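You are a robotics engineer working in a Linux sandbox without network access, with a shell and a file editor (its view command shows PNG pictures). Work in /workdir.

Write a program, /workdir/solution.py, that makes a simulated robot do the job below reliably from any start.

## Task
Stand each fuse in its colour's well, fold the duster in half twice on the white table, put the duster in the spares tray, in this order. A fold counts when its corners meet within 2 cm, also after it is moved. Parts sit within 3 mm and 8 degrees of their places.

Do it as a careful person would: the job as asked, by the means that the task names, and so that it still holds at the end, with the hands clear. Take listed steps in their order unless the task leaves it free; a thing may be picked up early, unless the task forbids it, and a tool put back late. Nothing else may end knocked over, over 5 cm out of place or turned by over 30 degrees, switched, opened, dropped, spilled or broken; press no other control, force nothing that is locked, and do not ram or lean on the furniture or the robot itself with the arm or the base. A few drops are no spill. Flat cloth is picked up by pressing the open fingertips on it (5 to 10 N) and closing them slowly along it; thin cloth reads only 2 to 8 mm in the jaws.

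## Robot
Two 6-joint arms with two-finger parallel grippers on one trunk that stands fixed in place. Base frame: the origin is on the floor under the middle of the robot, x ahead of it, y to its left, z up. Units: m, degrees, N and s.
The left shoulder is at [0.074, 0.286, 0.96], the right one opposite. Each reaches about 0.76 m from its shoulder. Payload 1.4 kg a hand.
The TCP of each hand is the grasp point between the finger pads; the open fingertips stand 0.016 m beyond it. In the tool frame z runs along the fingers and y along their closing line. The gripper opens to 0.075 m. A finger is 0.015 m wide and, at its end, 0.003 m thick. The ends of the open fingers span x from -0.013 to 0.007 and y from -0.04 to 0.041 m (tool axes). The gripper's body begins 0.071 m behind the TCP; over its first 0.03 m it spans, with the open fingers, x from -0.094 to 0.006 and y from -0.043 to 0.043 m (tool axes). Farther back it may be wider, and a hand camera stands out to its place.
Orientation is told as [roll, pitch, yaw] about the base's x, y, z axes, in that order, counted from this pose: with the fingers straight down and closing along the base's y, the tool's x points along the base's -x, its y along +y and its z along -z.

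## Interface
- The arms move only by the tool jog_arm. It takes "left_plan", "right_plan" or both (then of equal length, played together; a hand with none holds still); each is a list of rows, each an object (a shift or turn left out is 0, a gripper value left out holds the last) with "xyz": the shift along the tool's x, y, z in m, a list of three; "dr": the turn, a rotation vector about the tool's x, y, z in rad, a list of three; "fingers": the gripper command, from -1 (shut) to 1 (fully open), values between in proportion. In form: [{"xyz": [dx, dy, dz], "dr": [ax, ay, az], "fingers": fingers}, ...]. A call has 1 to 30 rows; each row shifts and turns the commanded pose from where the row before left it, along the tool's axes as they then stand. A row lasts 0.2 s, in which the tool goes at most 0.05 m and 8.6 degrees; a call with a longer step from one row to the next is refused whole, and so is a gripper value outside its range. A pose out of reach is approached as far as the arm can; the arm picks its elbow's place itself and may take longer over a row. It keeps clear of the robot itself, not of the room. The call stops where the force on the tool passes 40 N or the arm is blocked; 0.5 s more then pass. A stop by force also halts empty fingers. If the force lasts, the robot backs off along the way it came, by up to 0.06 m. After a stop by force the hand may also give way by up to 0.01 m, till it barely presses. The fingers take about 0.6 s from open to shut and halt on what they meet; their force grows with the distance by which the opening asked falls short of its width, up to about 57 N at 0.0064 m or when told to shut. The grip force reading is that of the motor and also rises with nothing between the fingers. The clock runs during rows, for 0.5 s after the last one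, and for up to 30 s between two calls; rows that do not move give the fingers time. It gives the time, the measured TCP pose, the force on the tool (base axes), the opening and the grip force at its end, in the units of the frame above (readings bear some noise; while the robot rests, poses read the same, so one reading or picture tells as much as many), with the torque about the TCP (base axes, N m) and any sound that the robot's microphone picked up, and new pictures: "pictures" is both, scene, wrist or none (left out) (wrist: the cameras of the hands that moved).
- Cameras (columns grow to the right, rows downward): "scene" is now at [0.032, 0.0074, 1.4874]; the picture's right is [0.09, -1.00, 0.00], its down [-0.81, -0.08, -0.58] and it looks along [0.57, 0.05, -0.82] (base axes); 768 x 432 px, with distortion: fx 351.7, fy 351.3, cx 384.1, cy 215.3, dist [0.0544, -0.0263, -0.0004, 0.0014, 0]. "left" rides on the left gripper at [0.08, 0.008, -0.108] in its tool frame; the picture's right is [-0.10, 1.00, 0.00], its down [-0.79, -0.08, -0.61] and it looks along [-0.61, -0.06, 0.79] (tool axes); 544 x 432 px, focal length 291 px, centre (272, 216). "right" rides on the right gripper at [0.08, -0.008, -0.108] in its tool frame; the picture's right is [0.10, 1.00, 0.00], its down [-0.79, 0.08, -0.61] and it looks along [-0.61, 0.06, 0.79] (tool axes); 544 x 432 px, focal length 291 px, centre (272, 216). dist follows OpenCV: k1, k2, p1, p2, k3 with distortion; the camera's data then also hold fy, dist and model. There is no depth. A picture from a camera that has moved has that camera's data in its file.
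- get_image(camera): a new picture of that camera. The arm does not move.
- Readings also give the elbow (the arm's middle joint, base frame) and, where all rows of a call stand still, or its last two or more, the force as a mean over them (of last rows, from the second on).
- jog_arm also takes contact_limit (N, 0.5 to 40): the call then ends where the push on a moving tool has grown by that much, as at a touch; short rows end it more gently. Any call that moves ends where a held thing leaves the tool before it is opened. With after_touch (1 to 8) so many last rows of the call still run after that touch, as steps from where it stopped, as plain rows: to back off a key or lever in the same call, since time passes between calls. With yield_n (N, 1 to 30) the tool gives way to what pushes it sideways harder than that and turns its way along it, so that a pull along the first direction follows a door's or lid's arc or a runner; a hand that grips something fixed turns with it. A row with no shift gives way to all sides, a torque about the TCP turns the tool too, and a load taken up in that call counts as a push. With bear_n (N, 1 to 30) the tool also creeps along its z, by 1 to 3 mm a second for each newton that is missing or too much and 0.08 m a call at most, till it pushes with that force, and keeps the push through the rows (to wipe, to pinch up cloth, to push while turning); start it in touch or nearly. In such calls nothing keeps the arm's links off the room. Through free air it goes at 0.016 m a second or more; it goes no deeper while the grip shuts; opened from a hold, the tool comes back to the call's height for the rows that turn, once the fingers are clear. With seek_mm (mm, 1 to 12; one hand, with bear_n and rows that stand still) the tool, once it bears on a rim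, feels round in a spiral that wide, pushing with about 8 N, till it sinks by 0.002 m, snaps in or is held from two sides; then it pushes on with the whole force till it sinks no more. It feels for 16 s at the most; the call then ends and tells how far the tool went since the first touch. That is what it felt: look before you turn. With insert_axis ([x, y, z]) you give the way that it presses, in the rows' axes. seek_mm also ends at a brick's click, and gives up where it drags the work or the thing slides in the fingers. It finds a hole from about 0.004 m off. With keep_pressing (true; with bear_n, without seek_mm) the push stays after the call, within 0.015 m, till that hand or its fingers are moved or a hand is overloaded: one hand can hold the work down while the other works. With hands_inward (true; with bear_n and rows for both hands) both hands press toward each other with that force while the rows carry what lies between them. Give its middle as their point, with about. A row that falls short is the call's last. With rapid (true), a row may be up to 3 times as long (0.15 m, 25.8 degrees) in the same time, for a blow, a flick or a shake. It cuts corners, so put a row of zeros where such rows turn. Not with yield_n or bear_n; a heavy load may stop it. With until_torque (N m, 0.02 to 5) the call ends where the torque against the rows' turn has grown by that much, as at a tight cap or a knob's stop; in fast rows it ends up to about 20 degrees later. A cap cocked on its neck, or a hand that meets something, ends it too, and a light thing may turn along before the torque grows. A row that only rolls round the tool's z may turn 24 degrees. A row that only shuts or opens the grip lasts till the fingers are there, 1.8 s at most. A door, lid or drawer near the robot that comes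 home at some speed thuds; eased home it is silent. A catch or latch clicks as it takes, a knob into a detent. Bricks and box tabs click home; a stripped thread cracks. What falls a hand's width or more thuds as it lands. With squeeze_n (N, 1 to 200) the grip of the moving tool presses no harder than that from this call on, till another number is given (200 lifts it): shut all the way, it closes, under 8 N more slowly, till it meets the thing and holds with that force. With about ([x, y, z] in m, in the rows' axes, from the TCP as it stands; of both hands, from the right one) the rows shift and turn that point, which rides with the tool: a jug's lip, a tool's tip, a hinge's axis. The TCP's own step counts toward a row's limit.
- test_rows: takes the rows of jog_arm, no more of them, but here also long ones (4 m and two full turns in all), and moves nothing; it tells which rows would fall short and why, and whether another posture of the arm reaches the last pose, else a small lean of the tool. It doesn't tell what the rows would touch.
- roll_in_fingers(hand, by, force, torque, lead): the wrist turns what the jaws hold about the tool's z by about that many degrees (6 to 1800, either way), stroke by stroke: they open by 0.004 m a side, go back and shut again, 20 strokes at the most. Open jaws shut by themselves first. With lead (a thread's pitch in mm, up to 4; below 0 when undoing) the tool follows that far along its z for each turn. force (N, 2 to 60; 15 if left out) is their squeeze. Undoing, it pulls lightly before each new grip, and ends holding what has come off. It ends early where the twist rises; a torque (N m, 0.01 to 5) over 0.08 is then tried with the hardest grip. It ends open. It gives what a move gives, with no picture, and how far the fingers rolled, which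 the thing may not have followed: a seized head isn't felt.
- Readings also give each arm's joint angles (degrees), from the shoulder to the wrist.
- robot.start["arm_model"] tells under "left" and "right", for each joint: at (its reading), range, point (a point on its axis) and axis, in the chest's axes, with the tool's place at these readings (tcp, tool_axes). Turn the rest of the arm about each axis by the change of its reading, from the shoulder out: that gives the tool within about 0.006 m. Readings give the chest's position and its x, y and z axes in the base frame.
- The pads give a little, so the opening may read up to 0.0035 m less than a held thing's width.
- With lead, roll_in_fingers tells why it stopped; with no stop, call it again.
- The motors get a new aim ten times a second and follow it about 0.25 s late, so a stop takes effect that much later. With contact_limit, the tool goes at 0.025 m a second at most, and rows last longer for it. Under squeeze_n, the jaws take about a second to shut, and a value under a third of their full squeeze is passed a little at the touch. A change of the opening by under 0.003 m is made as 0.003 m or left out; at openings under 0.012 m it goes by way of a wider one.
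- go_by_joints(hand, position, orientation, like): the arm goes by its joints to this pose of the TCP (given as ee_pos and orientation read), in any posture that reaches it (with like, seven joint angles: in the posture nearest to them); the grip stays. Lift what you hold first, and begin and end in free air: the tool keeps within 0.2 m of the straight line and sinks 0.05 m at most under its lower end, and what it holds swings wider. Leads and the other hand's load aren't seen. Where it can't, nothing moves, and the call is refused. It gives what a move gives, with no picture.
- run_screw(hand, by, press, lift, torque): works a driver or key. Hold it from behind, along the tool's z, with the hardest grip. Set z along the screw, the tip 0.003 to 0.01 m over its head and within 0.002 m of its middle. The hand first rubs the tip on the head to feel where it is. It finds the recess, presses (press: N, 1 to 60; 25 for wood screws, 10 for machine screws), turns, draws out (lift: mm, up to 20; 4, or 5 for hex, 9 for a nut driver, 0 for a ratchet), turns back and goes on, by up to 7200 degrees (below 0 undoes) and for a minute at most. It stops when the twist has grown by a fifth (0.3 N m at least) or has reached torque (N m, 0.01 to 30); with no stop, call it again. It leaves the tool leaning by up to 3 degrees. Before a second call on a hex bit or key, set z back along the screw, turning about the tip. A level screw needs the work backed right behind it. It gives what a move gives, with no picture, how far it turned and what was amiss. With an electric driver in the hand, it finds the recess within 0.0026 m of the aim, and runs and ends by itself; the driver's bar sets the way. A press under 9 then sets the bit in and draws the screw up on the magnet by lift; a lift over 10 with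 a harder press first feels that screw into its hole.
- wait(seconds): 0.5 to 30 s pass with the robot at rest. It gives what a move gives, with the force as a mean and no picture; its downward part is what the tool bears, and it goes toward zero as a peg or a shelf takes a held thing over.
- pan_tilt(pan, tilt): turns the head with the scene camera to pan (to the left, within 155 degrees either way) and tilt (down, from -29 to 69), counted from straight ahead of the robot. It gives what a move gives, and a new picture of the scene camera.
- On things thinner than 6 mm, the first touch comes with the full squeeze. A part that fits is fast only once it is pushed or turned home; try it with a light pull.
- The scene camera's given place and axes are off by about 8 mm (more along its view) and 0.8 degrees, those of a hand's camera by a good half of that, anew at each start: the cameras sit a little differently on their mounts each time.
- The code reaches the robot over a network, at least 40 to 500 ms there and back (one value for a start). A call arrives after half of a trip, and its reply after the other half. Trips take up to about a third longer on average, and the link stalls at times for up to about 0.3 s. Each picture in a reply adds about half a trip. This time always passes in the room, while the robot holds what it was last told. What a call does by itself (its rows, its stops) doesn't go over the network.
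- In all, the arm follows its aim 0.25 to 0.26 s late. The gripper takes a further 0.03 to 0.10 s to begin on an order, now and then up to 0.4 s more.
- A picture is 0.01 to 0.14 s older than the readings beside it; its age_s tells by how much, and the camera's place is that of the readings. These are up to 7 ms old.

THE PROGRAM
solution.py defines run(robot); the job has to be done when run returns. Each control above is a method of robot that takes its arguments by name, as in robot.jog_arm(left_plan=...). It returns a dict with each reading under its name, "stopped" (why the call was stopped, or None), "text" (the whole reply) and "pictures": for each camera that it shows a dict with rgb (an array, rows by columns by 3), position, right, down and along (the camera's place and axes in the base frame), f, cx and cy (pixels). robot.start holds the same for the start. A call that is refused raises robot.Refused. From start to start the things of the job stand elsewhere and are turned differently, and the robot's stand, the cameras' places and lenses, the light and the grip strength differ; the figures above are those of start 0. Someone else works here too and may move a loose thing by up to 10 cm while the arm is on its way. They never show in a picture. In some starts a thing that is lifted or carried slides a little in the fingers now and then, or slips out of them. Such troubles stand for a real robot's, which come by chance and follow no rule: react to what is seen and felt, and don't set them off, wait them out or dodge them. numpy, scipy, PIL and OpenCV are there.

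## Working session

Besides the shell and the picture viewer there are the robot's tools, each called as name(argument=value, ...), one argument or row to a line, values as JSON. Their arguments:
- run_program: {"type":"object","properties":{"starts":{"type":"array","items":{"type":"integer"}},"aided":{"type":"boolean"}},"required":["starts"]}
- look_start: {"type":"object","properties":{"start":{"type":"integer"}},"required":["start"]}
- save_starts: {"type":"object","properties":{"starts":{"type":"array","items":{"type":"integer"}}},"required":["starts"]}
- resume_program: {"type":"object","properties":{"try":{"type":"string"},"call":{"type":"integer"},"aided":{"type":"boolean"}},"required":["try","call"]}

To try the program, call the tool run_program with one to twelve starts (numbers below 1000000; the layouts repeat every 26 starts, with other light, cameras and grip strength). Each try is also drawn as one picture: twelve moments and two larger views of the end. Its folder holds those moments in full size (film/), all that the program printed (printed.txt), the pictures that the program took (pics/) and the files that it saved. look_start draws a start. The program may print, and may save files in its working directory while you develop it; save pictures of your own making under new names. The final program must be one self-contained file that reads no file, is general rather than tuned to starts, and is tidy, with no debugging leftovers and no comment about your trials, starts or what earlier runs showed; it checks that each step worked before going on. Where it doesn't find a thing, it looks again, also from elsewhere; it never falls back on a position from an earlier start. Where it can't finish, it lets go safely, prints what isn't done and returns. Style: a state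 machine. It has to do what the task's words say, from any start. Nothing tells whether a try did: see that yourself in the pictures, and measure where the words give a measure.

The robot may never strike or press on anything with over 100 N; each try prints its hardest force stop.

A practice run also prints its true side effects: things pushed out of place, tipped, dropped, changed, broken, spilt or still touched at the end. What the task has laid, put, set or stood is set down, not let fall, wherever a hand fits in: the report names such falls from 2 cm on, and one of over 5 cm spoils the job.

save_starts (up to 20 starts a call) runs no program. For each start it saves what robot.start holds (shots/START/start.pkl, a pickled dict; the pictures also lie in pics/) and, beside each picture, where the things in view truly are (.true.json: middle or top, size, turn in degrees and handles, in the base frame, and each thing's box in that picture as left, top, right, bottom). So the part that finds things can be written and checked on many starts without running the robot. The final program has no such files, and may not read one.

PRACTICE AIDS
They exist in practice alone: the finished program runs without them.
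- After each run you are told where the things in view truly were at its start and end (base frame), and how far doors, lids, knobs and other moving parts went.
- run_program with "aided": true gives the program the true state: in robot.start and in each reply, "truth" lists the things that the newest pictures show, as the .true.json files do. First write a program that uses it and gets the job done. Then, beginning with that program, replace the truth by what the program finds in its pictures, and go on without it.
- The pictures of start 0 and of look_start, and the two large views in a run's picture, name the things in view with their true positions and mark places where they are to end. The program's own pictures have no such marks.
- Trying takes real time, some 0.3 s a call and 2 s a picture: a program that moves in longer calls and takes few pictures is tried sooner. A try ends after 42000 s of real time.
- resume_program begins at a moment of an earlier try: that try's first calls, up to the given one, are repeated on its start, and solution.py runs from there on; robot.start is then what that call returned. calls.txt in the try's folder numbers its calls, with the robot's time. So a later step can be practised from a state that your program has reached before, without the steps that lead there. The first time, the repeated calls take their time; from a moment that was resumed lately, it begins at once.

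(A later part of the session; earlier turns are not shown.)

```bash
cd /workdir && ls && wc -l src/*.py && cat dev/w1.py && cat src/f_cloth_job.py
```

```text
dev
pics
runs
shots
solution.py
src
start0
  254 src/a_geom.py
  302 src/b_vision.py
  281 src/c_rig.py
  120 src/d_cloth_vision.py
  334 src/e_job.py
  420 src/f_cloth_job.py
    5 src/z_main.py
 1716 total
def survey_fuses(self): return self.choose_places
Job.survey_fuses = survey_fuses
def pinch_heap(self, old=Job.pinch_heap): return old(self) if self.tries['spread the duster'] < 3 and not self.tries['make the second fold'] else None
Job.pinch_heap = pinch_heap
def place_strip(self, old=Job.place_strip): return old(self) if self.tries['make the second fold'] < 2 else None
Job.place_strip = place_strip
def place_square(self, old=Job.place_square): return old(self) if self.tries['put the duster in the tray'] < 2 and self.tray.clearance(self.duster.origin) > 0 else None
Job.place_square = place_square
TABLE = [dict()]
    # ------------------------------------------------------------------------ handling cloth

    def holds_cloth(self, hands=HANDS):
        return all(0.0006 < self.rig.opening(hand) < 0.016 for hand in hands)

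    def close_look(self, hand, guess, height=0.0, play=0):
        """A corner of the duster as a hand's own camera places it, or None."""
        guess = Corner(at_level(guess.tip, self.felt[hand] + height), guess.bearing)
        corner = Outline(self.rig.look(hand), guess.tip, 0.12, 0.001).square_corner(guess, play)
        note('  corner', hand, corner and (np.round(1e3 * corner.tip, 1), np.round(1e3 * (corner.tip - guess.tip)), corner.bearing - guess.bearing, corner.plainness))
        return corner

    def hover(self, pinches, height=0.06):
        self.rig.travel({hand: within_reach(hand, *tips_at(*pinch.spot(Pinch.OPENING, height)))
                         for hand, pinch in pinches.items()},
                        self.level(height + 0.04), opening=Pinch.OPENING)

    def approach(self, corners, plan, height=0.0):
        """Hover over corners and see them from close by; gives the pinches planned for them."""
        self.hover({hand: plan(hand, corner) for hand, corner in corners.items()})
        seen = {hand: self.close_look(hand, corner, height, 18) for hand, corner in corners.items()}
        return {hand: plan(hand, seen[hand]) for hand in seen} if all(seen.values()) else None

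    def pinch_up(self, pinches):
        """Press the open fingertips down and close them slowly; tells whether they hold cloth."""
        rig = self.rig
        rises = rig.press({hand: pinch.spot(Pinch.OPENING) for hand, pinch in pinches.items()},
                          Pinch.FORCE)
        if rises is None:
            return False
        for hand, pinch in pinches.items():
            pinch.pin = pinch.pin + rises[hand] * UP
            self.felt[hand] = pinch.pin[2] - pinch.thickness
        widths = np.linspace(Pinch.OPENING, 0.015, 8)[1:]
        rig.move({hand: [pressing(hand, *pinch.spot(width), Pinch.FORCE) for width in [*widths, 0.004]]
                  for hand, pinch in pinches.items()}, opening=[*widths, 0], onward=True)
        for hand in pinches:
            if rig.opening(hand) > 0.009 or rig.reply[hand + '_gripper_force'] < 30:
                rig.grip([hand], 0)
        note('   closed', {h: (round(1e3 * rig.opening(h), 1), p.lean, np.round(1e3 * (rig.fingertips(h) - p.pin)))
                           for h, p in pinches.items()})
        return self.holds_cloth(pinches)

    def lead(self, spots, **options):
        """Lead each hand's fingertips through its spots (point, axes), as near as they reach."""
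        return self.rig.move({hand: [within_reach(hand, *tips_at(*spot)) for spot in way]
                              for hand, way in spots.items()}, **options)

    def sweep(self, path, yaws, step, **options):
        """Lead both hands abreast over the bench: path gives depth, half their span and height."""
        self.lead({hand: [(self.bench.point(depth, side * half, height), tool(yaws[hand]))
                          for depth, half, height in path] for hand, side in SIDE.items()}, step=step, **options)

    def let_go(self, hands=HANDS, opening=0.06):
        """Open the fingers and lift them off the cloth."""
        rig = self.rig
        rig.grip(hands, opening)
        self.lead({hand: [(rig.fingertips(hand) + rise * UP, rig.pose(hand)[1]) for rise in (0.002, 0.06)]
                   for hand in hands}, step=0.012, onward=True)

    def drop_step(self):
        """Lower whatever cloth is held onto the table and let go, to begin anew from how it lies."""
        rig = self.rig
        low = {hand: [(at_level(rig.fingertips(hand), self.level(0.03)), rig.pose(hand)[1])]
               for hand in HANDS if self.holds_cloth([hand])}
        if low:
            self.lead(low, step=0.02)
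        self.let_go()
        return self.survey_duster

    # -------------------------------------------------------------------------------- duster

    def choose_places(self):
        """Choose the bench (the middle of the near edge of the spread duster), and the place for
        the second fold (the near right corner of the strip): both near, but well on the table."""
        def on_table(point):
            return self.tray.local(point)[0] > TABLE_EDGE + 0.02

        benches = [Frame([x, y, self.tray.table], yaw) for x, y, yaw in itertools.product(
            np.arange(0.3, 0.45, 0.005), np.arange(0.18, 0.3, 0.01), range(2, 16, 2))]
        self.bench = min((bench for bench in benches if on_table(bench.point(-0.01, -0.19)) and on_table(bench.point(-0.01, 0.19)) and min(
            self.tray.clearance(bench.point(depth, -0.19)) for depth in (0, 0.18, 0.3)) > 0.05),
            key=lambda bench: bench.origin @ [1, 0.5, 0] + 0.001 * bench.yaw, default=None)
        places = [Frame([x, y, self.tray.table], 15) for x, y in itertools.product(
            np.arange(0.385, 0.45, 0.005), np.arange(0.08, 0.15, 0.005))]
        self.place = next((place for place in places if self.tray.clearance(place.origin) > 0.2
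                           and on_table(place.origin) and on_table(place.point(0, DUSTER_SIDE))), None)
        if not (self.bench and self.place):
            raise Trouble('there is no room within reach to fold the duster')
        note('bench', self.bench.origin, self.bench.yaw, self.place.origin)
        self.felt = dict.fromkeys(HANDS, self.tray.table)
        return self.survey_duster

    def survey_duster(self):
        """See from the head how the duster lies, and so whether the last step has worked."""
        self.park(['left'])
        self.park()
        outline = Outline(self.rig.look('scene'), self.bench.point(0.2, -0.1), 0.6)
        if outline.area < 0.008:
            self.turn_head(self.attempt('find the duster', 5))
            return self.survey_duster
        self.duster, depth, width = outline.box(self.place.yaw)
        whole = abs(outline.area / (depth * width) - 1) < 0.08
        note('survey', self.duster.origin, self.duster.yaw, 'size', depth, width, outline.area / (depth * width))
        self.corners = {hand: outline.farthest(self.duster.yaw + 135 * SIDE[hand]) for hand in HANDS}
        halved = [abs(size - DUSTER_SIDE / 2) < 0.035 for size in (depth, width)]
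        long = abs(gap(*[corner.tip for corner in self.corners.values()]) - DUSTER_SIDE) < 0.025
        if self.folds == 2 and whole and all(halved):
            inside = self.tray.clearance(outline.rim).max() < 0.01
            return self.finish if inside else self.place_square
        if self.folds and whole and halved[0] and long:
            return self.place_strip
        self.folds = 0
        if depth > 0.28 and long:
            return self.pinch_edge
        self.corners = dict(zip(HANDS, sorted(outline.corners()[:2], key=lambda c: -c.tip[1])))
        return self.pinch_heap

    def pinch_heap(self):
        """Take the two corners that lie plainest."""
        def plan(hand, corner):
            ahead = heading(corner.tip - ARM_BASE[hand])
            return Pinch(hand, corner.inside(0.024), ahead + wrapped(corner.bearing - ahead, 90), 0)

        self.attempt('spread the duster', 6)
        if len(self.corners) < 2:
            raise Trouble('no two corners of the duster lie free')
        self.pinches = self.approach(self.corners, plan)
        return self.spread if self.pinches and self.pinch_up(self.pinches) else self.drop_step

    def spread(self):
        """Let the duster hang from its corners, and lay it down away from the robot."""
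        yaws, halfway = {}, {}
        for hand, pinch in self.pinches.items():
            swing = wrapped(self.bench.yaw + 45 * SIDE[hand] - self.corners[hand].bearing)
            yaws[hand] = np.clip(pinch.yaw + swing, -110, 125)
            halfway[hand] = (pinch.yaw + yaws[hand]) / 2
        self.lead({hand: [pinch.spot(0, 0.025)] for hand, pinch in self.pinches.items()},
                  step=0.012, onward=True)
        self.sweep([(0.16, 0.13, 0.16)], halfway, 0.03)
        if not self.holds_cloth():
            return self.drop_step
        self.sweep([(0.12, 0.15, 0.3), (0.06, 0.16, 0.39), (0, 0.16, 0.39)], yaws, 0.03)
        self.sweep(np.r_[np.linspace((0.01, 0.162, 0.35), (0.3, 0.162, 0.08), 7), [(0.32, 0.162, 0.03)]],
                   yaws, 0.022)
        self.let_go()
        return self.survey_duster

    def pinch_edge(self):
        """Take the near corners of the spread duster."""
        def plan(hand, corner):
            return Pinch(hand, corner.inside(EDGE_PINCH[hand]), corner.bearing - 90 * SIDE[hand], SIDE[hand])

        self.attempt('make the first fold', 6)
        self.pinches = self.approach(self.corners, plan)
        return self.lift_edge if self.pinches and self.pinch_up(self.pinches) else self.drop_step

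    def lift_edge(self):
        yaws = {hand: self.bench.yaw + 45 * SIDE[hand] for hand in HANDS}
        self.lead({hand: [(pinch.pin + 0.025 * UP, tool(pinch.yaw, pinch.lean))]
                   for hand, pinch in self.pinches.items()}, step=0.012, onward=True)
        if not self.holds_cloth():
            return self.drop_step
        self.sweep([(0.03, 0.16, 0.15)], yaws, 0.03)
        return self.lay_half

    def lay_half(self):
        """Let the duster hang, and lay its lower half down with the free edge toward the robot."""
        yaws = {hand: self.bench.yaw + 45 * SIDE[hand] for hand in HANDS}
        self.attempt('lay the duster out', 12)
        self.sweep([(0, 0.166, 0.3), (-0.06, 0.169, 0.405)], yaws, 0.03)
        self.sweep(np.r_[[(-0.04, 0.169, 0.38)], np.linspace((0.05, 0.169, 0.328), (0.27, 0.169, 0.11), 6)],
                   yaws, 0.022, onward=True)
        self.sweep([(0.27, 0.186, 0.11)], yaws, 0.006, onward=True)
        self.span = gap(*[self.rig.fingertips(hand) for hand in HANDS])
        self.sweep([(0.27, self.span / 2 - 0.005, 0.11)], yaws, 0.008, onward=True)
        note('taut', round(1e3 * self.span))
        return self.fold_back if self.holds_cloth() else self.drop_step

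    def fold_back(self):
        """The first fold: bring the held corners back onto the free ones."""
        def spots(corners, *stages):
            """Each stage: how far round the crease (degrees), and how much slack the cloth has."""
            ways = {}
            for hand, corner in corners.items():
                inset = (DUSTER_SIDE - self.span) / 2 + INSET_BIAS * SIDE[hand]
                crease = Frame(at_level(corner.tip, self.felt[hand]), yaw).point(
                    DUSTER_SIDE / 2, -FIRST_SHIFT - SIDE[hand] * (inset + SLACK))
                ways[hand] = [(Frame(crease, yaw).point(*(DUSTER_SIDE / 2 - inset - slack) * toward(angle)[[0, 2, 1]]),
                               tool(yaw + 45 * SIDE[hand])) for angle, slack in stages]
            return ways

        outline = Outline(self.rig.look('scene'), self.bench.point(0.1, 0), 0.35)
        if outline.area < 0.03:
            return self.drop_step
        left, right = (outline.farthest(self.bench.yaw + 135 * SIDE[hand]).tip for hand in HANDS)
        yaw, middle = heading(left - right) - 90, (left + right) / 2
        depth, along = Frame(middle, yaw).local(outline.rim)
        crooked = np.ptp(depth[(depth < 0.06) & (np.abs(along) < 0.165)])
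        note('laid', middle, yaw, gap(left, right), crooked)
        if abs(gap(left, right) - DUSTER_SIDE) > 0.035 or gap(middle, self.bench.origin) > 0.16:
            return self.drop_step
        if crooked > 0.014 and self.tries['lay the duster out'] % 4:
            return self.lay_half
        free = {hand: Corner(Frame(middle, yaw).point(0, side * DUSTER_SIDE / 2), yaw + 135 * side)
                for hand, side in SIDE.items()}
        self.lead(spots(free, (88, ARC + 0.017), (107, ARC + 0.006), (124, ARC)), step=0.016)
        seen = {}
        for stage in (150, 0.018), (159, 0.015), (146, 0.036):
            self.lead(spots(free, stage), step=0.014)
            seen = {hand: seen.get(hand) or self.close_look(hand, free[hand]) for hand in HANDS}
            if all(seen.values()):
                break
        free = {hand: seen[hand] or free[hand] for hand in HANDS}
        self.set_down(spots(free, (167, 0.006), (172, 0.005)))
        note(peek(self, ['scene']))
        self.let_go(opening=FULL_OPENING)
        self.folds = 1
        return self.survey_duster

    def set_down(self, spots):
        """Lead the held cloth through its spots, and to the last of them with care."""
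        self.lead({hand: way[:-1] for hand, way in spots.items()}, step=0.012, onward=True)
        self.rig.arrive({hand: within_reach(hand, *tips_at(*way[-1])) for hand, way in spots.items()},
                        passes=2)
        note('   aimed', {h: np.round(1e3 * self.rig.fingertips(h), 1) for h in spots}, peek(self, spots))

    def place_strip(self):
        """Slide the strip, under a fingertip at each end, to where both hands reach its right end."""
        def plan(hand, corner):
            return Pinch(hand, corner.inside(0.05), corner.bearing - 90 * SIDE[hand], 0, 2)

        rig = self.rig
        self.attempt('make the second fold', 6)
        starts = self.approach(self.corners, plan, LAYER)
        if not starts:
            return self.survey_duster
        span, strokes = gap(starts['left'].pin, starts['right'].pin), {}
        for hand, pinch in starts.items():
            start = pinch.pin + 0.03 * toward(pinch.yaw - 45 * SIDE[hand])
            end = at_level(self.place.point(0.065, 0.036 + span * (hand == 'left')), start[2])
            yaw = heading(start + end - 2 * ARM_BASE[hand])
            strokes[hand] = start, end, tool(yaw, max(Pinch(hand, point, yaw, 0).lean for point in (start, end)) + 6 * (hand == 'right'))
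        rig.travel({hand: tips_at(start + 0.04 * UP, axes) for hand, (start, _, axes) in strokes.items()},
                   self.level(0.04), opening=0)
        rises = rig.press({hand: (start, axes) for hand, (start, _, axes) in strokes.items()}, 4)
        if rises is None:
            return self.drop_step
        rig.move({hand: [pressing(hand, end + rises[hand] * UP, axes, 4)] for hand, (_, end, axes) in strokes.items()},
                 step=0.008, onward=True)
        self.let_go(opening=0)
        note('   placed', peek(self, ['left']))
        return self.raise_end

    def scoop(self, way):
        """Slide the right hand's lower fingertip along the table, through spots (point, axes), and
        close on the cloth that has come to lie on it; tells whether there is any."""
        def jaws(point, axes, opening, rise):
            return point + axes[:, 1] * (opening + 0.0046) / 2 + rise * UP, axes

        rig, wide = self.rig, 0.048
        rig.travel({'right': tips_at(*jaws(*way[0], wide, 0.04))}, self.level(0.07), opening=wide)
        rises = rig.press({'right': jaws(*way[0], wide, 0)}, 1)
        if rises is None:
            return False
        for spot in way[1:]:
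            rig.move({'right': [pressing('right', *jaws(*spot, wide, rises['right']), 1)]}, step=0.006, onward=True)
            note('   slid', np.round(1e3 * (rig.fingertips('right') - jaws(*spot, wide, rises['right'])[0])), far_tip(self, jaws))
        rig.move({'right': [tips_at(*jaws(*way[-1], width, rises['right'] + 0.003)) for width in (0.032, 0.02, 0.012)]},
                 opening=[0.03, 0.014, 0], onward=True)
        rig.grip(['right'], 0)
        note('   closed', {'right': (round(1e3 * rig.opening('right'), 1), 0)}, peek(self, ['right']), in_tool(self))
        return self.holds_cloth(['right'])

    def raise_end(self):
        """Pinch the strip's right end at its crease in the left hand, and raise it a little."""
        def plan(hand, corner):
            pin = Frame(corner.tip, corner.bearing + 45).point(-CREASE_INSET, CREASE_PINCH)
            pinch = Pinch(hand, at_level(pin, self.felt[hand]), corner.bearing + 45, -1, 2)
            pinch.lean += 6
            return pinch

        place = self.place
        self.lead({'left': [(place.point(0.1, 0.3, 0.1), tool(place.yaw)), (place.point(0.19, 0.25, 0.08), tool(place.yaw))],
                   'right': [(place.point(0.02, 0, 0.11), sidelong(place.yaw + 40, 60, -70)),
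                             (place.point(-0.005, -0.025, 0.07), sidelong(place.yaw + ENTRY[2], 35, -90))]})
        self.pinches = self.approach({'left': Corner(place.point(0.18, 0), place.yaw - 45)}, plan, 3 * LAYER)
        if not (self.pinches and self.pinch_up(self.pinches)):
            return self.drop_step
        pinch = self.pinches['left']
        self.lead({'left': [(Frame(pinch.pin, place.yaw).point(share * RAISE[0], 0, share * RAISE[1]), stance(place.yaw, pinch.lean, share * 30))
                            for share in (0.4, 1)]}, step=0.012, onward=True)
        return self.take_corners

    def take_corners(self):
        """Run a finger of the right hand under the raised end to its two corners, and take them."""
        place = self.place
        self.rig.grip(['right'], 0.048)
        outline = Outline(self.rig.look('right'), at_level(place.point(0.02, 0.02), self.felt['right'] + LAYER), 0.1, 0.001)
        if outline.area < 0.002:
            return self.drop_step
        end = Frame(at_level(outline.farthest(place.yaw - 135).tip, self.felt['right']), place.yaw)
        note('   end', end.origin, far_tip(self, None, end.origin))
        entry = end.local(self.rig.fingertips('left'))[0] - 0.17 + ENTRY[0]
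        way = (entry, -0.015, ENTRY[2]), (entry, *ENTRY[1:]), HOLD
        held = self.scoop([(end.point(depth, left), sidelong(place.yaw + by, 28, -90)) for depth, left, by in way])
        return self.fold_over if held else self.drop_step

    def fold_over(self):
        """The second fold: lift the right end, which draws the strip along, and turn it over."""
        def spots(origins, *stages):
            """Each stage: how far left and up, and the right hand's bearing, slope and roll."""
            return {hand: [(Frame(origins[hand], yaw).point(0, left, height),
                            stance(yaw - 26, 0, 50) if hand == 'left' else sidelong(yaw + right[0], *right[1:]))
                           for left, height, right in stages] for hand in HANDS}

        def landings(corners):
            right = Frame(Frame(corners['right'].tip, yaw).point(*LANDING), yaw)
            places = {'right': right.origin, 'left': right.point(LAND_SPAN, right.local(corners['left'].tip)[1] - 0.04)}
            return {hand: at_level(places[hand], self.felt[hand] + LAND_Z[hand]) for hand in HANDS}

        yaw = self.place.yaw
        grips = {hand: at_level(self.rig.fingertips(hand), self.felt[hand]) for hand in HANDS}
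        self.lead(spots(grips, (-0.02, 0.05, (HOLD[2], 32, -75)), (-0.145, 0.085, (15, 35, -45)),
                        (-0.195, 0.135, (5, 35, -20)), (-0.225, 0.155, (0, 35, -10))), step=0.014, onward=True)
        outline = Outline(self.rig.look('scene'), self.place.point(0.1, 0), 0.25)
        if outline.area < 0.012 or not self.holds_cloth():
            return self.drop_step
        stack = outline.farthest(yaw + 135)
        note('   stack', stack.tip, in_tool(self))
        fixed = {'right': stack, 'left': Corner(Frame(stack.tip, yaw).point(0.18, 0), yaw + 45)}
        self.lead(spots(landings(fixed), (-0.12, 0.12, (-4, 38, 30))), step=0.014, onward=True)
        seen = {}
        for left, height in (-0.055, 0.075), (-0.03, 0.045), (-0.075, 0.09):
            self.lead(spots(landings(fixed), (left, height, (-6, 38, 60))), step=0.014, onward=True)
            seen = {hand: seen.get(hand) or self.close_look(hand, fixed[hand], 2 * LAYER) for hand in HANDS}
            if all(seen.values()):
                break
        fixed = {hand: seen[hand] or fixed[hand] for hand in HANDS}
        self.set_down(spots(landings(fixed), (-0.006, 0.014, LAND_POSE), (0, 0, LAND_POSE)))
        note('   landed', in_tool(self))
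        self.slip_out('left', yaw + 90, 0.026)
        self.lead({'left': [(self.rig.fingertips('left') + 0.1 * toward(yaw + 80) + 0.02 * UP, stance(yaw - 10, 15, 45))]})
        note('   alone', in_tool(self))
        self.slip_out('right', yaw + SLIP, 0.016, np.radians(20) * UP)
        self.folds = 2
        return self.survey_duster

    def slip_out(self, hand, bearing, opening, swing=np.zeros(3), climb=0.15):
        """Open a hand a little, and draw its lower finger out from under the cloth."""
        rig = self.rig
        tips, axes = rig.fingertips(hand), rig.pose(hand)[1]
        rig.grip([hand], opening)
        self.lead({hand: [(tips + by * toward(bearing) + rise * UP, turn(by / 0.055 * swing) @ axes)
                          for by, rise in ((0.025, 0.015 * climb), (0.042, 0.045 * climb), (0.055, 0.06))]},
                  step=0.008, onward=True)
        note('   released', peek(self, [hand]))

    def place_square(self):
        """Slide the folded duster, under the open fingertips, into line with the tray's bay."""
        rig, tray = self.rig, self.tray
        self.attempt('put the duster in the tray', 5)
        goal = Frame(tray.point(TRAY_BAY - 0.11, TRAY_HALF_WIDTH + 0.18), tray.yaw)
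        start, end = (Pinch('right', at_level(frame.point(0.06, 0.08), self.felt['right']), frame.yaw + 15, 0, 4)
                      for frame in (self.duster, goal))
        start.lean = end.lean = max(start.lean, end.lean)
        self.hover({'right': start}, 0.03)
        rises = rig.press({'right': start.spot(Pinch.OPENING)}, 4)
        if rises is None:
            return self.drop_step
        rig.move({'right': [pressing('right', *end.spot(Pinch.OPENING, rises['right']), 4)]}, step=0.012, onward=True)
        self.let_go(['right'], Pinch.OPENING)
        self.duster = goal
        note('   placed', peek(self, ['right']))
        return self.take_square

    def take_square(self):
        """Take the folded duster by its right edge, which is the second crease."""
        self.hover({'right': Pinch('right', self.duster.point(0.02, 0.02), self.duster.yaw, 0)})
        corner = self.close_look('right', Corner(self.duster.origin, self.duster.yaw - 135), 2 * LAYER, 18)
        if not corner:
            return self.survey_duster
        square = Frame(at_level(corner.tip, self.felt['right']), corner.bearing + 135)
        way = [square.point(0.094, left) for left in (-0.018, 0.04)]
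        axes = self.from_the_right([point + rise * UP for point in way for rise in (0.02, 0.07)], SCOOP_SLOPE)
        return self.stow if self.scoop([(point, axes) for point in way]) else self.drop_step

    def from_the_right(self, points, slope):
        """Upright-closing axes that point as far to the left as lets the right hand reach points."""
        for by in range(60, 0, -5):
            axes = sidelong(self.tray.yaw + by, slope, -90)
            if all(reachable('right', *tips_at(point, axes), elbow=30) for point in points):
                break
        note('   by', by)
        return axes

    def stow(self):
        """Draw the duster along the table, over the tray's rim and into its bay."""
        def point(left, height):
            along = np.interp(left, (0.15, first), (TRAY_BAY, depth))
            return at_level(self.tray.point(along, left), self.felt['right'] + height)

        depth, first = self.tray.local(self.rig.fingertips('right'))
        way = [point(*stage) for stage in ((first - 0.02, 0.03), (0.17, 0.065), (0.1, 0.065), (0, 0.05), (-0.035, 0.04))]
        axes = self.from_the_right(way + [point(-0.08, 0.026)], 38)
        self.lead({'right': [(stage, axes) for stage in way]}, step=0.01, onward=True)
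        outline = Outline(self.rig.look('scene'), self.tray.point(TRAY_BAY, 0, 0.02), 0.3)
        if not self.holds_cloth(['right']) or outline.area < 0.008:
            return self.drop_step
        tips, (depths, lefts) = self.tray.local(self.rig.fingertips('right')), self.tray.local(outline.rim)
        end = self.tray.point(tips[0] + np.clip(TRAY_BAY - (depths.min() + depths.max()) / 2, -0.03, 0.03),
                              np.clip(tips[1] + 0.094 - lefts.max(), -0.085, -0.045))
        note('   last', tips, self.tray.local(end), outline.box(self.tray.yaw)[0].yaw - self.tray.yaw)
        self.set_down({'right': [(at_level(end, self.felt['right'] + height), axes) for height in (0.034, 0.026)]})
        back = heading(axes @ WRIST_IN_TOOL)
        self.slip_out('right', back, 0.02, np.radians(24) * toward(back - 90), 0.5)
        return self.survey_duster

    def finish(self):
        self.to_do.clear()
```

run_program(
  starts=[339,341,342,343,344,346,347,349,350,352,356,357],
  aided=true,
)

```text
start 339: the program ran to its end; ended at 355 s after 169 calls; force stops 0; side effects: none; picture: runs/053_start339/film.png
truly, at the start (base frame, m): green spare fuse middle [0.307, -0.33, 0.769], turned -76.0 degrees; red spare fuse middle [0.301, -0.127, 0.769], turned -52.0 degrees; blue spare fuse middle [0.342, -0.467, 0.769], turned -68.0 degrees; yellow spare fuse middle [0.305, -0.232, 0.769], turned -93.0 degrees; white spare fuse middle [0.323, -0.42, 0.769], turned -92.0 degrees; duster middle [0.469, 0.184, 0.762], its own corners [[0.407, 0.269, 0.741], [0.392, 0.14, 0.768], [0.453, 0.082, 0.741], [0.573, 0.306, 0.741]], 29% lying open; white table top [0.533, -0.02, 0.74], turned -81.0 degrees; spares tray top [0.574,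 -0.318, 0.744], turned -81.0 degrees; spares tray middle [0.544, -0.322, 0.755], turned -81.0 degrees
truly, at the end (base frame, m): green spare fuse middle [0.307, -0.33, 0.769], turned -76.0 degrees; red spare fuse middle [0.301, -0.127, 0.769], turned -52.0 degrees; blue spare fuse middle [0.342, -0.467, 0.769], turned -68.0 degrees; yellow spare fuse middle [0.305, -0.232, 0.769], turned -93.0 degrees; white spare fuse middle [0.323, -0.42, 0.769], turned -92.0 degrees; duster middle [0.572, -0.325, 0.749], its own corners [[0.484, -0.236, 0.745], [0.476, -0.237, 0.746], [0.479, -0.242, 0.755], [0.497, -0.237, 0.745]], 26% lying open; white table top [0.533, -0.02, 0.74], turned -81.0 degrees; spares tray top [0.574, -0.318, 0.744], turned -81.0 degrees; spares tray middle [0.544, -0.322, 0.755], turned -81.0 degrees
The job is done.

start 341: the program ran to its end; ended at 334 s after 192 calls; force stops 0; side effects: none; picture: runs/053_start341/film.png
truly, at the start (base frame, m): green spare fuse middle [0.298, -0.284, 0.769], turned -94.0 degrees; red spare fuse middle [0.269, -0.168, 0.769], turned -86.0 degrees; blue spare fuse middle [0.311, -0.423, 0.769], turned -100.0 degrees; yellow spare fuse middle [0.285, -0.218, 0.769], turned -92.0 degrees; white spare fuse middle [0.3, -0.333, 0.769], turned -75.0 degrees; duster middle [0.479, 0.199, 0.762], its own corners [[0.423, 0.288, 0.741], [0.398, 0.16, 0.768], [0.455, 0.098, 0.741], [0.592, 0.312, 0.741]], 29% lying open; white table top [0.527, -0.01, 0.74], turned -86.0 degrees; spares tray top [0.545, -0.31, 0.744], turned -86.0 degrees; spares tray middle [0.514, -0.312, 0.755], turned -86.0 degrees
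truly, at the end (base frame, m): green spare fuse middle [0.298, -0.284, 0.769], turned -94.0 degrees; red spare fuse middle [0.269, -0.168, 0.769], turned -86.0 degrees; blue spare fuse middle [0.311, -0.423, 0.769], turned -100.0 degrees; yellow spare fuse middle [0.285, -0.218, 0.769], turned -92.0 degrees; white spare fuse middle [0.3, -0.333, 0.769], turned -75.0 degrees; duster middle [0.506, 0.136, 0.744], its own corners [[0.409, 0.212, 0.744], [0.41, 0.208, 0.745], [0.408, 0.209, 0.747], [0.404, 0.209, 0.743]], 26% lying open; white table top [0.527, -0.01, 0.74], turned -86.0 degrees; spares tray top [0.545, -0.31, 0.744], turned -86.0 degrees; spares tray middle [0.514, -0.312, 0.755], turned -86.0 degrees
Not done: stand the fuses in their wells; fold the duster twice; put the duster in the tray

start 342: the program ran to its end; ended at 347 s after 177 calls; force stops 0; side effects: none; picture: runs/053_start342/film.png
truly, at the start (base frame, m): green spare fuse middle [0.323, -0.283, 0.769], turned -110.0 degrees; red spare fuse middle [0.284, -0.19, 0.769], turned -66.0 degrees; blue spare fuse middle [0.373, -0.461, 0.769], turned -56.0 degrees; yellow spare fuse middle [0.292, -0.111, 0.769], turned -104.0 degrees; white spare fuse middle [0.33, -0.337, 0.769], turned -80.0 degrees; duster middle [0.428, 0.215, 0.762], its own corners [[0.36, 0.296, 0.741], [0.353, 0.166, 0.768], [0.418, 0.112, 0.741], [0.524, 0.343, 0.741]], 29% lying open; white table top [0.504, 0.014, 0.74], turned -78.0 degrees; spares tray top [0.563, -0.28, 0.744], turned -78.0 degrees; spares tray middle [0.532, -0.286, 0.755], turned -78.0 degrees
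truly, at the end (base frame, m): green spare fuse middle [0.323, -0.283, 0.769], turned -110.0 degrees; red spare fuse middle [0.284, -0.19, 0.769], turned -66.0 degrees; blue spare fuse middle [0.373, -0.461, 0.769], turned -56.0 degrees; yellow spare fuse middle [0.292, -0.111, 0.769], turned -104.0 degrees; white spare fuse middle [0.33, -0.337, 0.769], turned -80.0 degrees; duster middle [0.557, -0.288, 0.749], its own corners [[0.464, -0.213, 0.746], [0.452, -0.216, 0.745], [0.449, -0.222, 0.754], [0.462, -0.215, 0.745]], 26% lying open; white table top [0.504, 0.014, 0.74], turned -78.0 degrees; spares tray top [0.563, -0.28, 0.744], turned -78.0 degrees; spares tray middle [0.532, -0.286, 0.755], turned -78.0 degrees
The job is done.

start 343: the program ran to its end; ended at 390 s after 191 calls; force stops 0; side effects: none; picture: runs/053_start343/film.png
truly, at the start (base frame, m): green spare fuse middle [0.278, -0.343, 0.769], turned -86.0 degrees; red spare fuse middle [0.401, -0.155, 0.769], turned -119.0 degrees; blue spare fuse middle [0.302, -0.462, 0.769], turned -82.0 degrees; yellow spare fuse middle [0.286, -0.249, 0.769], turned -69.0 degrees; white spare fuse middle [0.277, -0.414, 0.769], turned -82.0 degrees; duster middle [0.454, 0.16, 0.762], its own corners [[0.396, 0.248, 0.741], [0.374, 0.119, 0.768], [0.433, 0.059, 0.741], [0.563, 0.277, 0.741]], 29% lying open; white table top [0.508, -0.048, 0.74], turned -84.0 degrees; spares tray top [0.534, -0.346, 0.744], turned -84.0 degrees; spares tray middle [0.503, -0.35, 0.755], turned -84.0 degrees
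truly, at the end (base frame, m): green spare fuse middle [0.278, -0.343, 0.769], turned -86.0 degrees; red spare fuse middle [0.401, -0.155, 0.769], turned -118.0 degrees; blue spare fuse middle [0.302, -0.462, 0.769], turned -82.0 degrees; yellow spare fuse middle [0.286, -0.249, 0.769], turned -69.0 degrees; white spare fuse middle [0.277, -0.414, 0.769], turned -82.0 degrees; duster middle [0.474, 0.097, 0.744], its own corners [[0.377, 0.154, 0.743], [0.369, 0.174, 0.741], [0.368, 0.179, 0.741], [0.38, 0.15, 0.741]], 27% lying open; white table top [0.508, -0.048, 0.74], turned -84.0 degrees; spares tray top [0.534, -0.346, 0.744], turned -84.0 degrees; spares tray middle [0.503, -0.35, 0.755], turned -84.0 degrees
Not done: stand the fuses in their wells; fold the duster twice; put the duster in the tray

start 344: the program ran to its end; ended at 340 s after 172 calls; force stops 0; side effects: none; picture: runs/053_start344/film.png
truly, at the start (base frame, m): green spare fuse middle [0.244, -0.33, 0.769], turned -75.0 degrees; red spare fuse middle [0.279, -0.18, 0.769], turned -113.0 degrees; blue spare fuse middle [0.249, -0.452, 0.769], turned -67.0 degrees; yellow spare fuse middle [0.251, -0.22, 0.769], turned -80.0 degrees; white spare fuse middle [0.25, -0.405, 0.769], turned -85.0 degrees; duster middle [0.451, 0.155, 0.762], its own corners [[0.396, 0.244, 0.741], [0.37, 0.117, 0.768], [0.426, 0.054, 0.741], [0.565, 0.267, 0.741]], 29% lying open; white table top [0.497, -0.055, 0.74], turned -86.0 degrees; spares tray top [0.511, -0.355, 0.744], turned -86.0 degrees; spares tray middle [0.48, -0.357, 0.755], turned -86.0 degrees
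truly, at the end (base frame, m): green spare fuse middle [0.244, -0.33, 0.769], turned -75.0 degrees; red spare fuse middle [0.279, -0.18, 0.769], turned -113.0 degrees; blue spare fuse middle [0.249, -0.452, 0.769], turned -67.0 degrees; yellow spare fuse middle [0.251, -0.22, 0.769], turned -80.0 degrees; white spare fuse middle [0.25, -0.405, 0.769], turned -85.0 degrees; duster middle [0.509, -0.364, 0.749], its own corners [[0.397, -0.302, 0.745], [0.393, -0.305, 0.746], [0.392, -0.316, 0.749], [0.429, -0.288, 0.745]], 27% lying open; white table top [0.497, -0.055, 0.74], turned -86.0 degrees; spares tray top [0.511, -0.355, 0.744], turned -86.0 degrees; spares tray middle [0.48, -0.357, 0.755], turned -86.0 degrees
The job is done.

start 346: the program ran to its end; ended at 302 s after 178 calls; force stops 0; side effects: none; picture: runs/053_start346/film.png
truly, at the start (base frame, m): green spare fuse middle [0.317, -0.218, 0.769], turned -60.0 degrees; red spare fuse middle [0.285, -0.092, 0.769], turned -85.0 degrees; blue spare fuse middle [0.364, -0.336, 0.769], turned -61.0 degrees; yellow spare fuse middle [0.292, -0.138, 0.769], turned -83.0 degrees; white spare fuse middle [0.337, -0.283, 0.769], turned -91.0 degrees; duster middle [0.402, 0.316, 0.762], its own corners [[0.329, 0.391, 0.741], [0.331, 0.261, 0.768], [0.4, 0.212, 0.741], [0.488, 0.45, 0.741]], 29% lying open; white table top [0.493, 0.121, 0.74], turned -74.0 degrees; spares tray top [0.575, -0.167, 0.744], turned -74.0 degrees; spares tray middle [0.545, -0.176, 0.755], turned -74.0 degrees
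truly, at the end (base frame, m): green spare fuse middle [0.317, -0.218, 0.769], turned -60.0 degrees; red spare fuse middle [0.285, -0.092, 0.769], turned -85.0 degrees; blue spare fuse middle [0.364, -0.336, 0.769], turned -61.0 degrees; yellow spare fuse middle [0.292, -0.138, 0.769], turned -83.0 degrees; white spare fuse middle [0.337, -0.283, 0.769], turned -91.0 degrees; duster middle [0.57, -0.175, 0.75], its own corners [[0.469, -0.105, 0.746], [0.468, -0.104, 0.748], [0.466, -0.105, 0.753], [0.47, -0.108, 0.745]], 26% lying open; white table top [0.493, 0.121, 0.74], turned -74.0 degrees; spares tray top [0.575, -0.167, 0.744], turned -74.0 degrees; spares tray middle [0.545, -0.176, 0.755], turned -74.0 degrees
The job is done.

start 347: the program ran to its end; ended at 324 s after 170 calls; force stops 0; side effects: none; picture: runs/053_start347/film.png
truly, at the start (base frame, m): green spare fuse middle [0.271, -0.331, 0.769], turned -81.0 degrees; red spare fuse middle [0.283, -0.128, 0.769], turned -116.0 degrees; blue spare fuse middle [0.303, -0.453, 0.769], turned -103.0 degrees; yellow spare fuse middle [0.26, -0.198, 0.769], turned -113.0 degrees; white spare fuse middle [0.3, -0.408, 0.769], turned -74.0 degrees; duster middle [0.437, 0.182, 0.762], its own corners [[0.376, 0.267, 0.741], [0.359, 0.138, 0.768], [0.42, 0.08, 0.741], [0.542, 0.303, 0.741]], 29% lying open; white table top [0.5, -0.024, 0.74], turned -82.0 degrees; spares tray top [0.538, -0.321, 0.744], turned -82.0 degrees; spares tray middle [0.507, -0.326, 0.755], turned -82.0 degrees
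truly, at the end (base frame, m): green spare fuse middle [0.271, -0.331, 0.769], turned -81.0 degrees; red spare fuse middle [0.283, -0.128, 0.769], turned -116.0 degrees; blue spare fuse middle [0.303, -0.453, 0.769], turned -103.0 degrees; yellow spare fuse middle [0.26, -0.198, 0.769], turned -113.0 degrees; white spare fuse middle [0.3, -0.408, 0.769], turned -74.0 degrees; duster middle [0.532, -0.303, 0.748], its own corners [[0.448, -0.215, 0.747], [0.445, -0.211, 0.748], [0.442, -0.217, 0.752], [0.449, -0.213, 0.746]], 26% lying open; white table top [0.5, -0.024, 0.74], turned -82.0 degrees; spares tray top [0.538, -0.321, 0.744], turned -82.0 degrees; spares tray middle [0.507, -0.326, 0.755], turned -82.0 degrees
The job is done.

start 349: the program ran to its end; ended at 302 s after 175 calls; force stops 0; side effects: none; picture: runs/053_start349/film.png
truly, at the start (base frame, m): green spare fuse middle [0.34, -0.308, 0.769], turned -90.0 degrees; red spare fuse middle [0.375, -0.114, 0.769], turned -90.0 degrees; blue spare fuse middle [0.396, -0.472, 0.769], turned -76.0 degrees; yellow spare fuse middle [0.33, -0.229, 0.769], turned -88.0 degrees; white spare fuse middle [0.348, -0.383, 0.769], turned -77.0 degrees; duster middle [0.446, 0.207, 0.762], its own corners [[0.376, 0.285, 0.741], [0.373, 0.155, 0.768], [0.44, 0.104, 0.741], [0.538, 0.338, 0.741]], 29% lying open; white table top [0.529, 0.009, 0.74], turned -76.0 degrees; spares tray top [0.597, -0.283, 0.744], turned -76.0 degrees; spares tray middle [0.567, -0.291, 0.755], turned -76.0 degrees
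truly, at the end (base frame, m): green spare fuse middle [0.34, -0.308, 0.769], turned -90.0 degrees; red spare fuse middle [0.375, -0.114, 0.769], turned -90.0 degrees; blue spare fuse middle [0.396, -0.472, 0.769], turned -76.0 degrees; yellow spare fuse middle [0.33, -0.229, 0.769], turned -88.0 degrees; white spare fuse middle [0.348, -0.383, 0.769], turned -77.0 degrees; duster middle [0.6, -0.272, 0.751], its own corners [[0.538, -0.176, 0.747], [0.522, -0.189, 0.745], [0.517, -0.178, 0.745], [0.537, -0.175, 0.745]], 25% lying open; white table top [0.529, 0.009, 0.74], turned -76.0 degrees; spares tray top [0.597, -0.283, 0.744], turned -76.0 degrees; spares tray middle [0.567, -0.291, 0.755], turned -76.0 degrees
Not done: stand the fuses in their wells; fold the duster twice; put the duster in the tray

start 350: the program ran to its end; ended at 379 s after 176 calls; force stops 0; side effects: none; picture: runs/053_start350/film.png
truly, at the start (base frame, m): green spare fuse middle [0.278, -0.248, 0.769], turned -93.0 degrees; red spare fuse middle [0.289, -0.133, 0.769], turned -97.0 degrees; blue spare fuse middle [0.327, -0.425, 0.769], turned -71.0 degrees; yellow spare fuse middle [0.294, -0.201, 0.769], turned -89.0 degrees; white spare fuse middle [0.289, -0.311, 0.769], turned -88.0 degrees; duster middle [0.431, 0.251, 0.762], its own corners [[0.367, 0.334, 0.741], [0.355, 0.205, 0.768], [0.417, 0.148, 0.741], [0.533, 0.374, 0.741]], 29% lying open; white table top [0.499, 0.047, 0.74], turned -80.0 degrees; spares tray top [0.545, -0.249, 0.744], turned -80.0 degrees; spares tray middle [0.514, -0.254, 0.755], turned -80.0 degrees
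truly, at the end (base frame, m): green spare fuse middle [0.278, -0.248, 0.769], turned -93.0 degrees; red spare fuse middle [0.289, -0.133, 0.769], turned -97.0 degrees; blue spare fuse middle [0.327, -0.425, 0.769], turned -71.0 degrees; yellow spare fuse middle [0.294, -0.201, 0.769], turned -89.0 degrees; white spare fuse middle [0.289, -0.311, 0.769], turned -88.0 degrees; duster middle [0.539, -0.263, 0.749], its own corners [[0.44, -0.211, 0.746], [0.433, -0.173, 0.745], [0.433, -0.175, 0.747], [0.446, -0.214, 0.745]], 28% lying open; white table top [0.499, 0.047, 0.74], turned -80.0 degrees; spares tray top [0.545, -0.249, 0.744], turned -80.0 degrees; spares tray middle [0.514, -0.254, 0.755], turned -80.0 degrees
The job is done.

start 352: the program ran to its end; ended at 326 s after 174 calls; force stops 0; side effects: none; picture: runs/053_start352/film.png
truly, at the start (base frame, m): green spare fuse middle [0.334, -0.312, 0.769], turned -83.0 degrees; red spare fuse middle [0.346, -0.11, 0.769], turned -68.0 degrees; blue spare fuse middle [0.347, -0.473, 0.769], turned -62.0 degrees; yellow spare fuse middle [0.302, -0.183, 0.769], turned -58.0 degrees; white spare fuse middle [0.328, -0.248, 0.769], turned -64.0 degrees; duster middle [0.449, 0.201, 0.762], its own corners [[0.383, 0.283, 0.741], [0.373, 0.154, 0.768], [0.437, 0.098, 0.741], [0.548, 0.327, 0.741]], 29% lying open; white table top [0.521, -0.001, 0.74], turned -79.0 degrees; spares tray top [0.574, -0.296, 0.744], turned -79.0 degrees; spares tray middle [0.543, -0.302, 0.755], turned -79.0 degrees
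truly, at the end (base frame, m): green spare fuse middle [0.334, -0.312, 0.769], turned -83.0 degrees; red spare fuse middle [0.346, -0.11, 0.769], turned -68.0 degrees; blue spare fuse middle [0.347, -0.473, 0.769], turned -62.0 degrees; yellow spare fuse middle [0.302, -0.183, 0.769], turned -58.0 degrees; white spare fuse middle [0.328, -0.248, 0.769], turned -64.0 degrees; duster middle [0.561, -0.272, 0.75], its own corners [[0.471, -0.191, 0.75], [0.478, -0.189, 0.765], [0.474, -0.19, 0.768], [0.473, -0.19, 0.745]], 25% lying open; white table top [0.521, -0.001, 0.74], turned -79.0 degrees; spares tray top [0.574, -0.296, 0.744], turned -79.0 degrees; spares tray middle [0.543, -0.302, 0.755], turned -79.0 degrees
The job is done.

start 356: the program ran to its end; ended at 304 s after 172 calls; force stops 0; side effects: none; picture: runs/053_start356/film.png
truly, at the start (base frame, m): green spare fuse middle [0.299, -0.283, 0.769], turned -80.0 degrees; red spare fuse middle [0.252, -0.119, 0.769], turned -88.0 degrees; blue spare fuse middle [0.326, -0.393, 0.769], turned -78.0 degrees; yellow spare fuse middle [0.278, -0.201, 0.769], turned -99.0 degrees; white spare fuse middle [0.311, -0.342, 0.769], turned -83.0 degrees; duster middle [0.422, 0.238, 0.762], its own corners [[0.356, 0.319, 0.741], [0.347, 0.189, 0.768], [0.411, 0.135, 0.741], [0.52, 0.364, 0.741]], 29% lying open; white table top [0.496, 0.036, 0.74], turned -79.0 degrees; spares tray top [0.551, -0.259, 0.744], turned -79.0 degrees; spares tray middle [0.521, -0.265, 0.755], turned -79.0 degrees
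truly, at the end (base frame, m): green spare fuse middle [0.299, -0.283, 0.769], turned -80.0 degrees; red spare fuse middle [0.252, -0.119, 0.769], turned -88.0 degrees; blue spare fuse middle [0.326, -0.393, 0.769], turned -78.0 degrees; yellow spare fuse middle [0.278, -0.201, 0.769], turned -99.0 degrees; white spare fuse middle [0.311, -0.342, 0.769], turned -83.0 degrees; duster middle [0.55, -0.276, 0.75], its own corners [[0.448, -0.205, 0.748], [0.465, -0.198, 0.748], [0.449, -0.206, 0.755], [0.453, -0.205, 0.745]], 25% lying open; white table top [0.496, 0.036, 0.74], turned -79.0 degrees; spares tray top [0.551, -0.259, 0.744], turned -79.0 degrees; spares tray middle [0.521, -0.265, 0.755], turned -79.0 degrees
The job is done.

start 357: the program ran to its end; ended at 381 s after 171 calls; force stops 0; side effects: none; picture: runs/053_start357/film.png
truly, at the start (base frame, m): green spare fuse middle [0.291, -0.306, 0.769], turned -87.0 degrees; red spare fuse middle [0.353, -0.138, 0.769], turned -96.0 degrees; blue spare fuse middle [0.422, -0.507, 0.769], turned -84.0 degrees; yellow spare fuse middle [0.283, -0.181, 0.769], turned -100.0 degrees; white spare fuse middle [0.318, -0.396, 0.769], turned -75.0 degrees; duster middle [0.466, 0.179, 0.762], its own corners [[0.406, 0.265, 0.741], [0.388, 0.136, 0.768], [0.448, 0.077, 0.741], [0.573, 0.298, 0.741]], 29% lying open; white table top [0.525, -0.028, 0.74], turned -83.0 degrees; spares tray top [0.558, -0.326, 0.744], turned -83.0 degrees; spares tray middle [0.528, -0.33, 0.755], turned -83.0 degrees
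truly, at the end (base frame, m): green spare fuse middle [0.291, -0.306, 0.769], turned -87.0 degrees; red spare fuse middle [0.353, -0.138, 0.769], turned -96.0 degrees; blue spare fuse middle [0.422, -0.507, 0.769], turned -84.0 degrees; yellow spare fuse middle [0.283, -0.181, 0.769], turned -100.0 degrees; white spare fuse middle [0.318, -0.396, 0.769], turned -75.0 degrees; duster middle [0.557, -0.315, 0.748], its own corners [[0.471, -0.228, 0.747], [0.481, -0.219, 0.747], [0.478, -0.22, 0.749], [0.472, -0.227, 0.745]], 25% lying open; white table top [0.525, -0.028, 0.74], turned -83.0 degrees; spares tray top [0.558, -0.326, 0.744], turned -83.0 degrees; spares tray middle [0.528, -0.33, 0.755], turned -83.0 degrees
The job is done.
```

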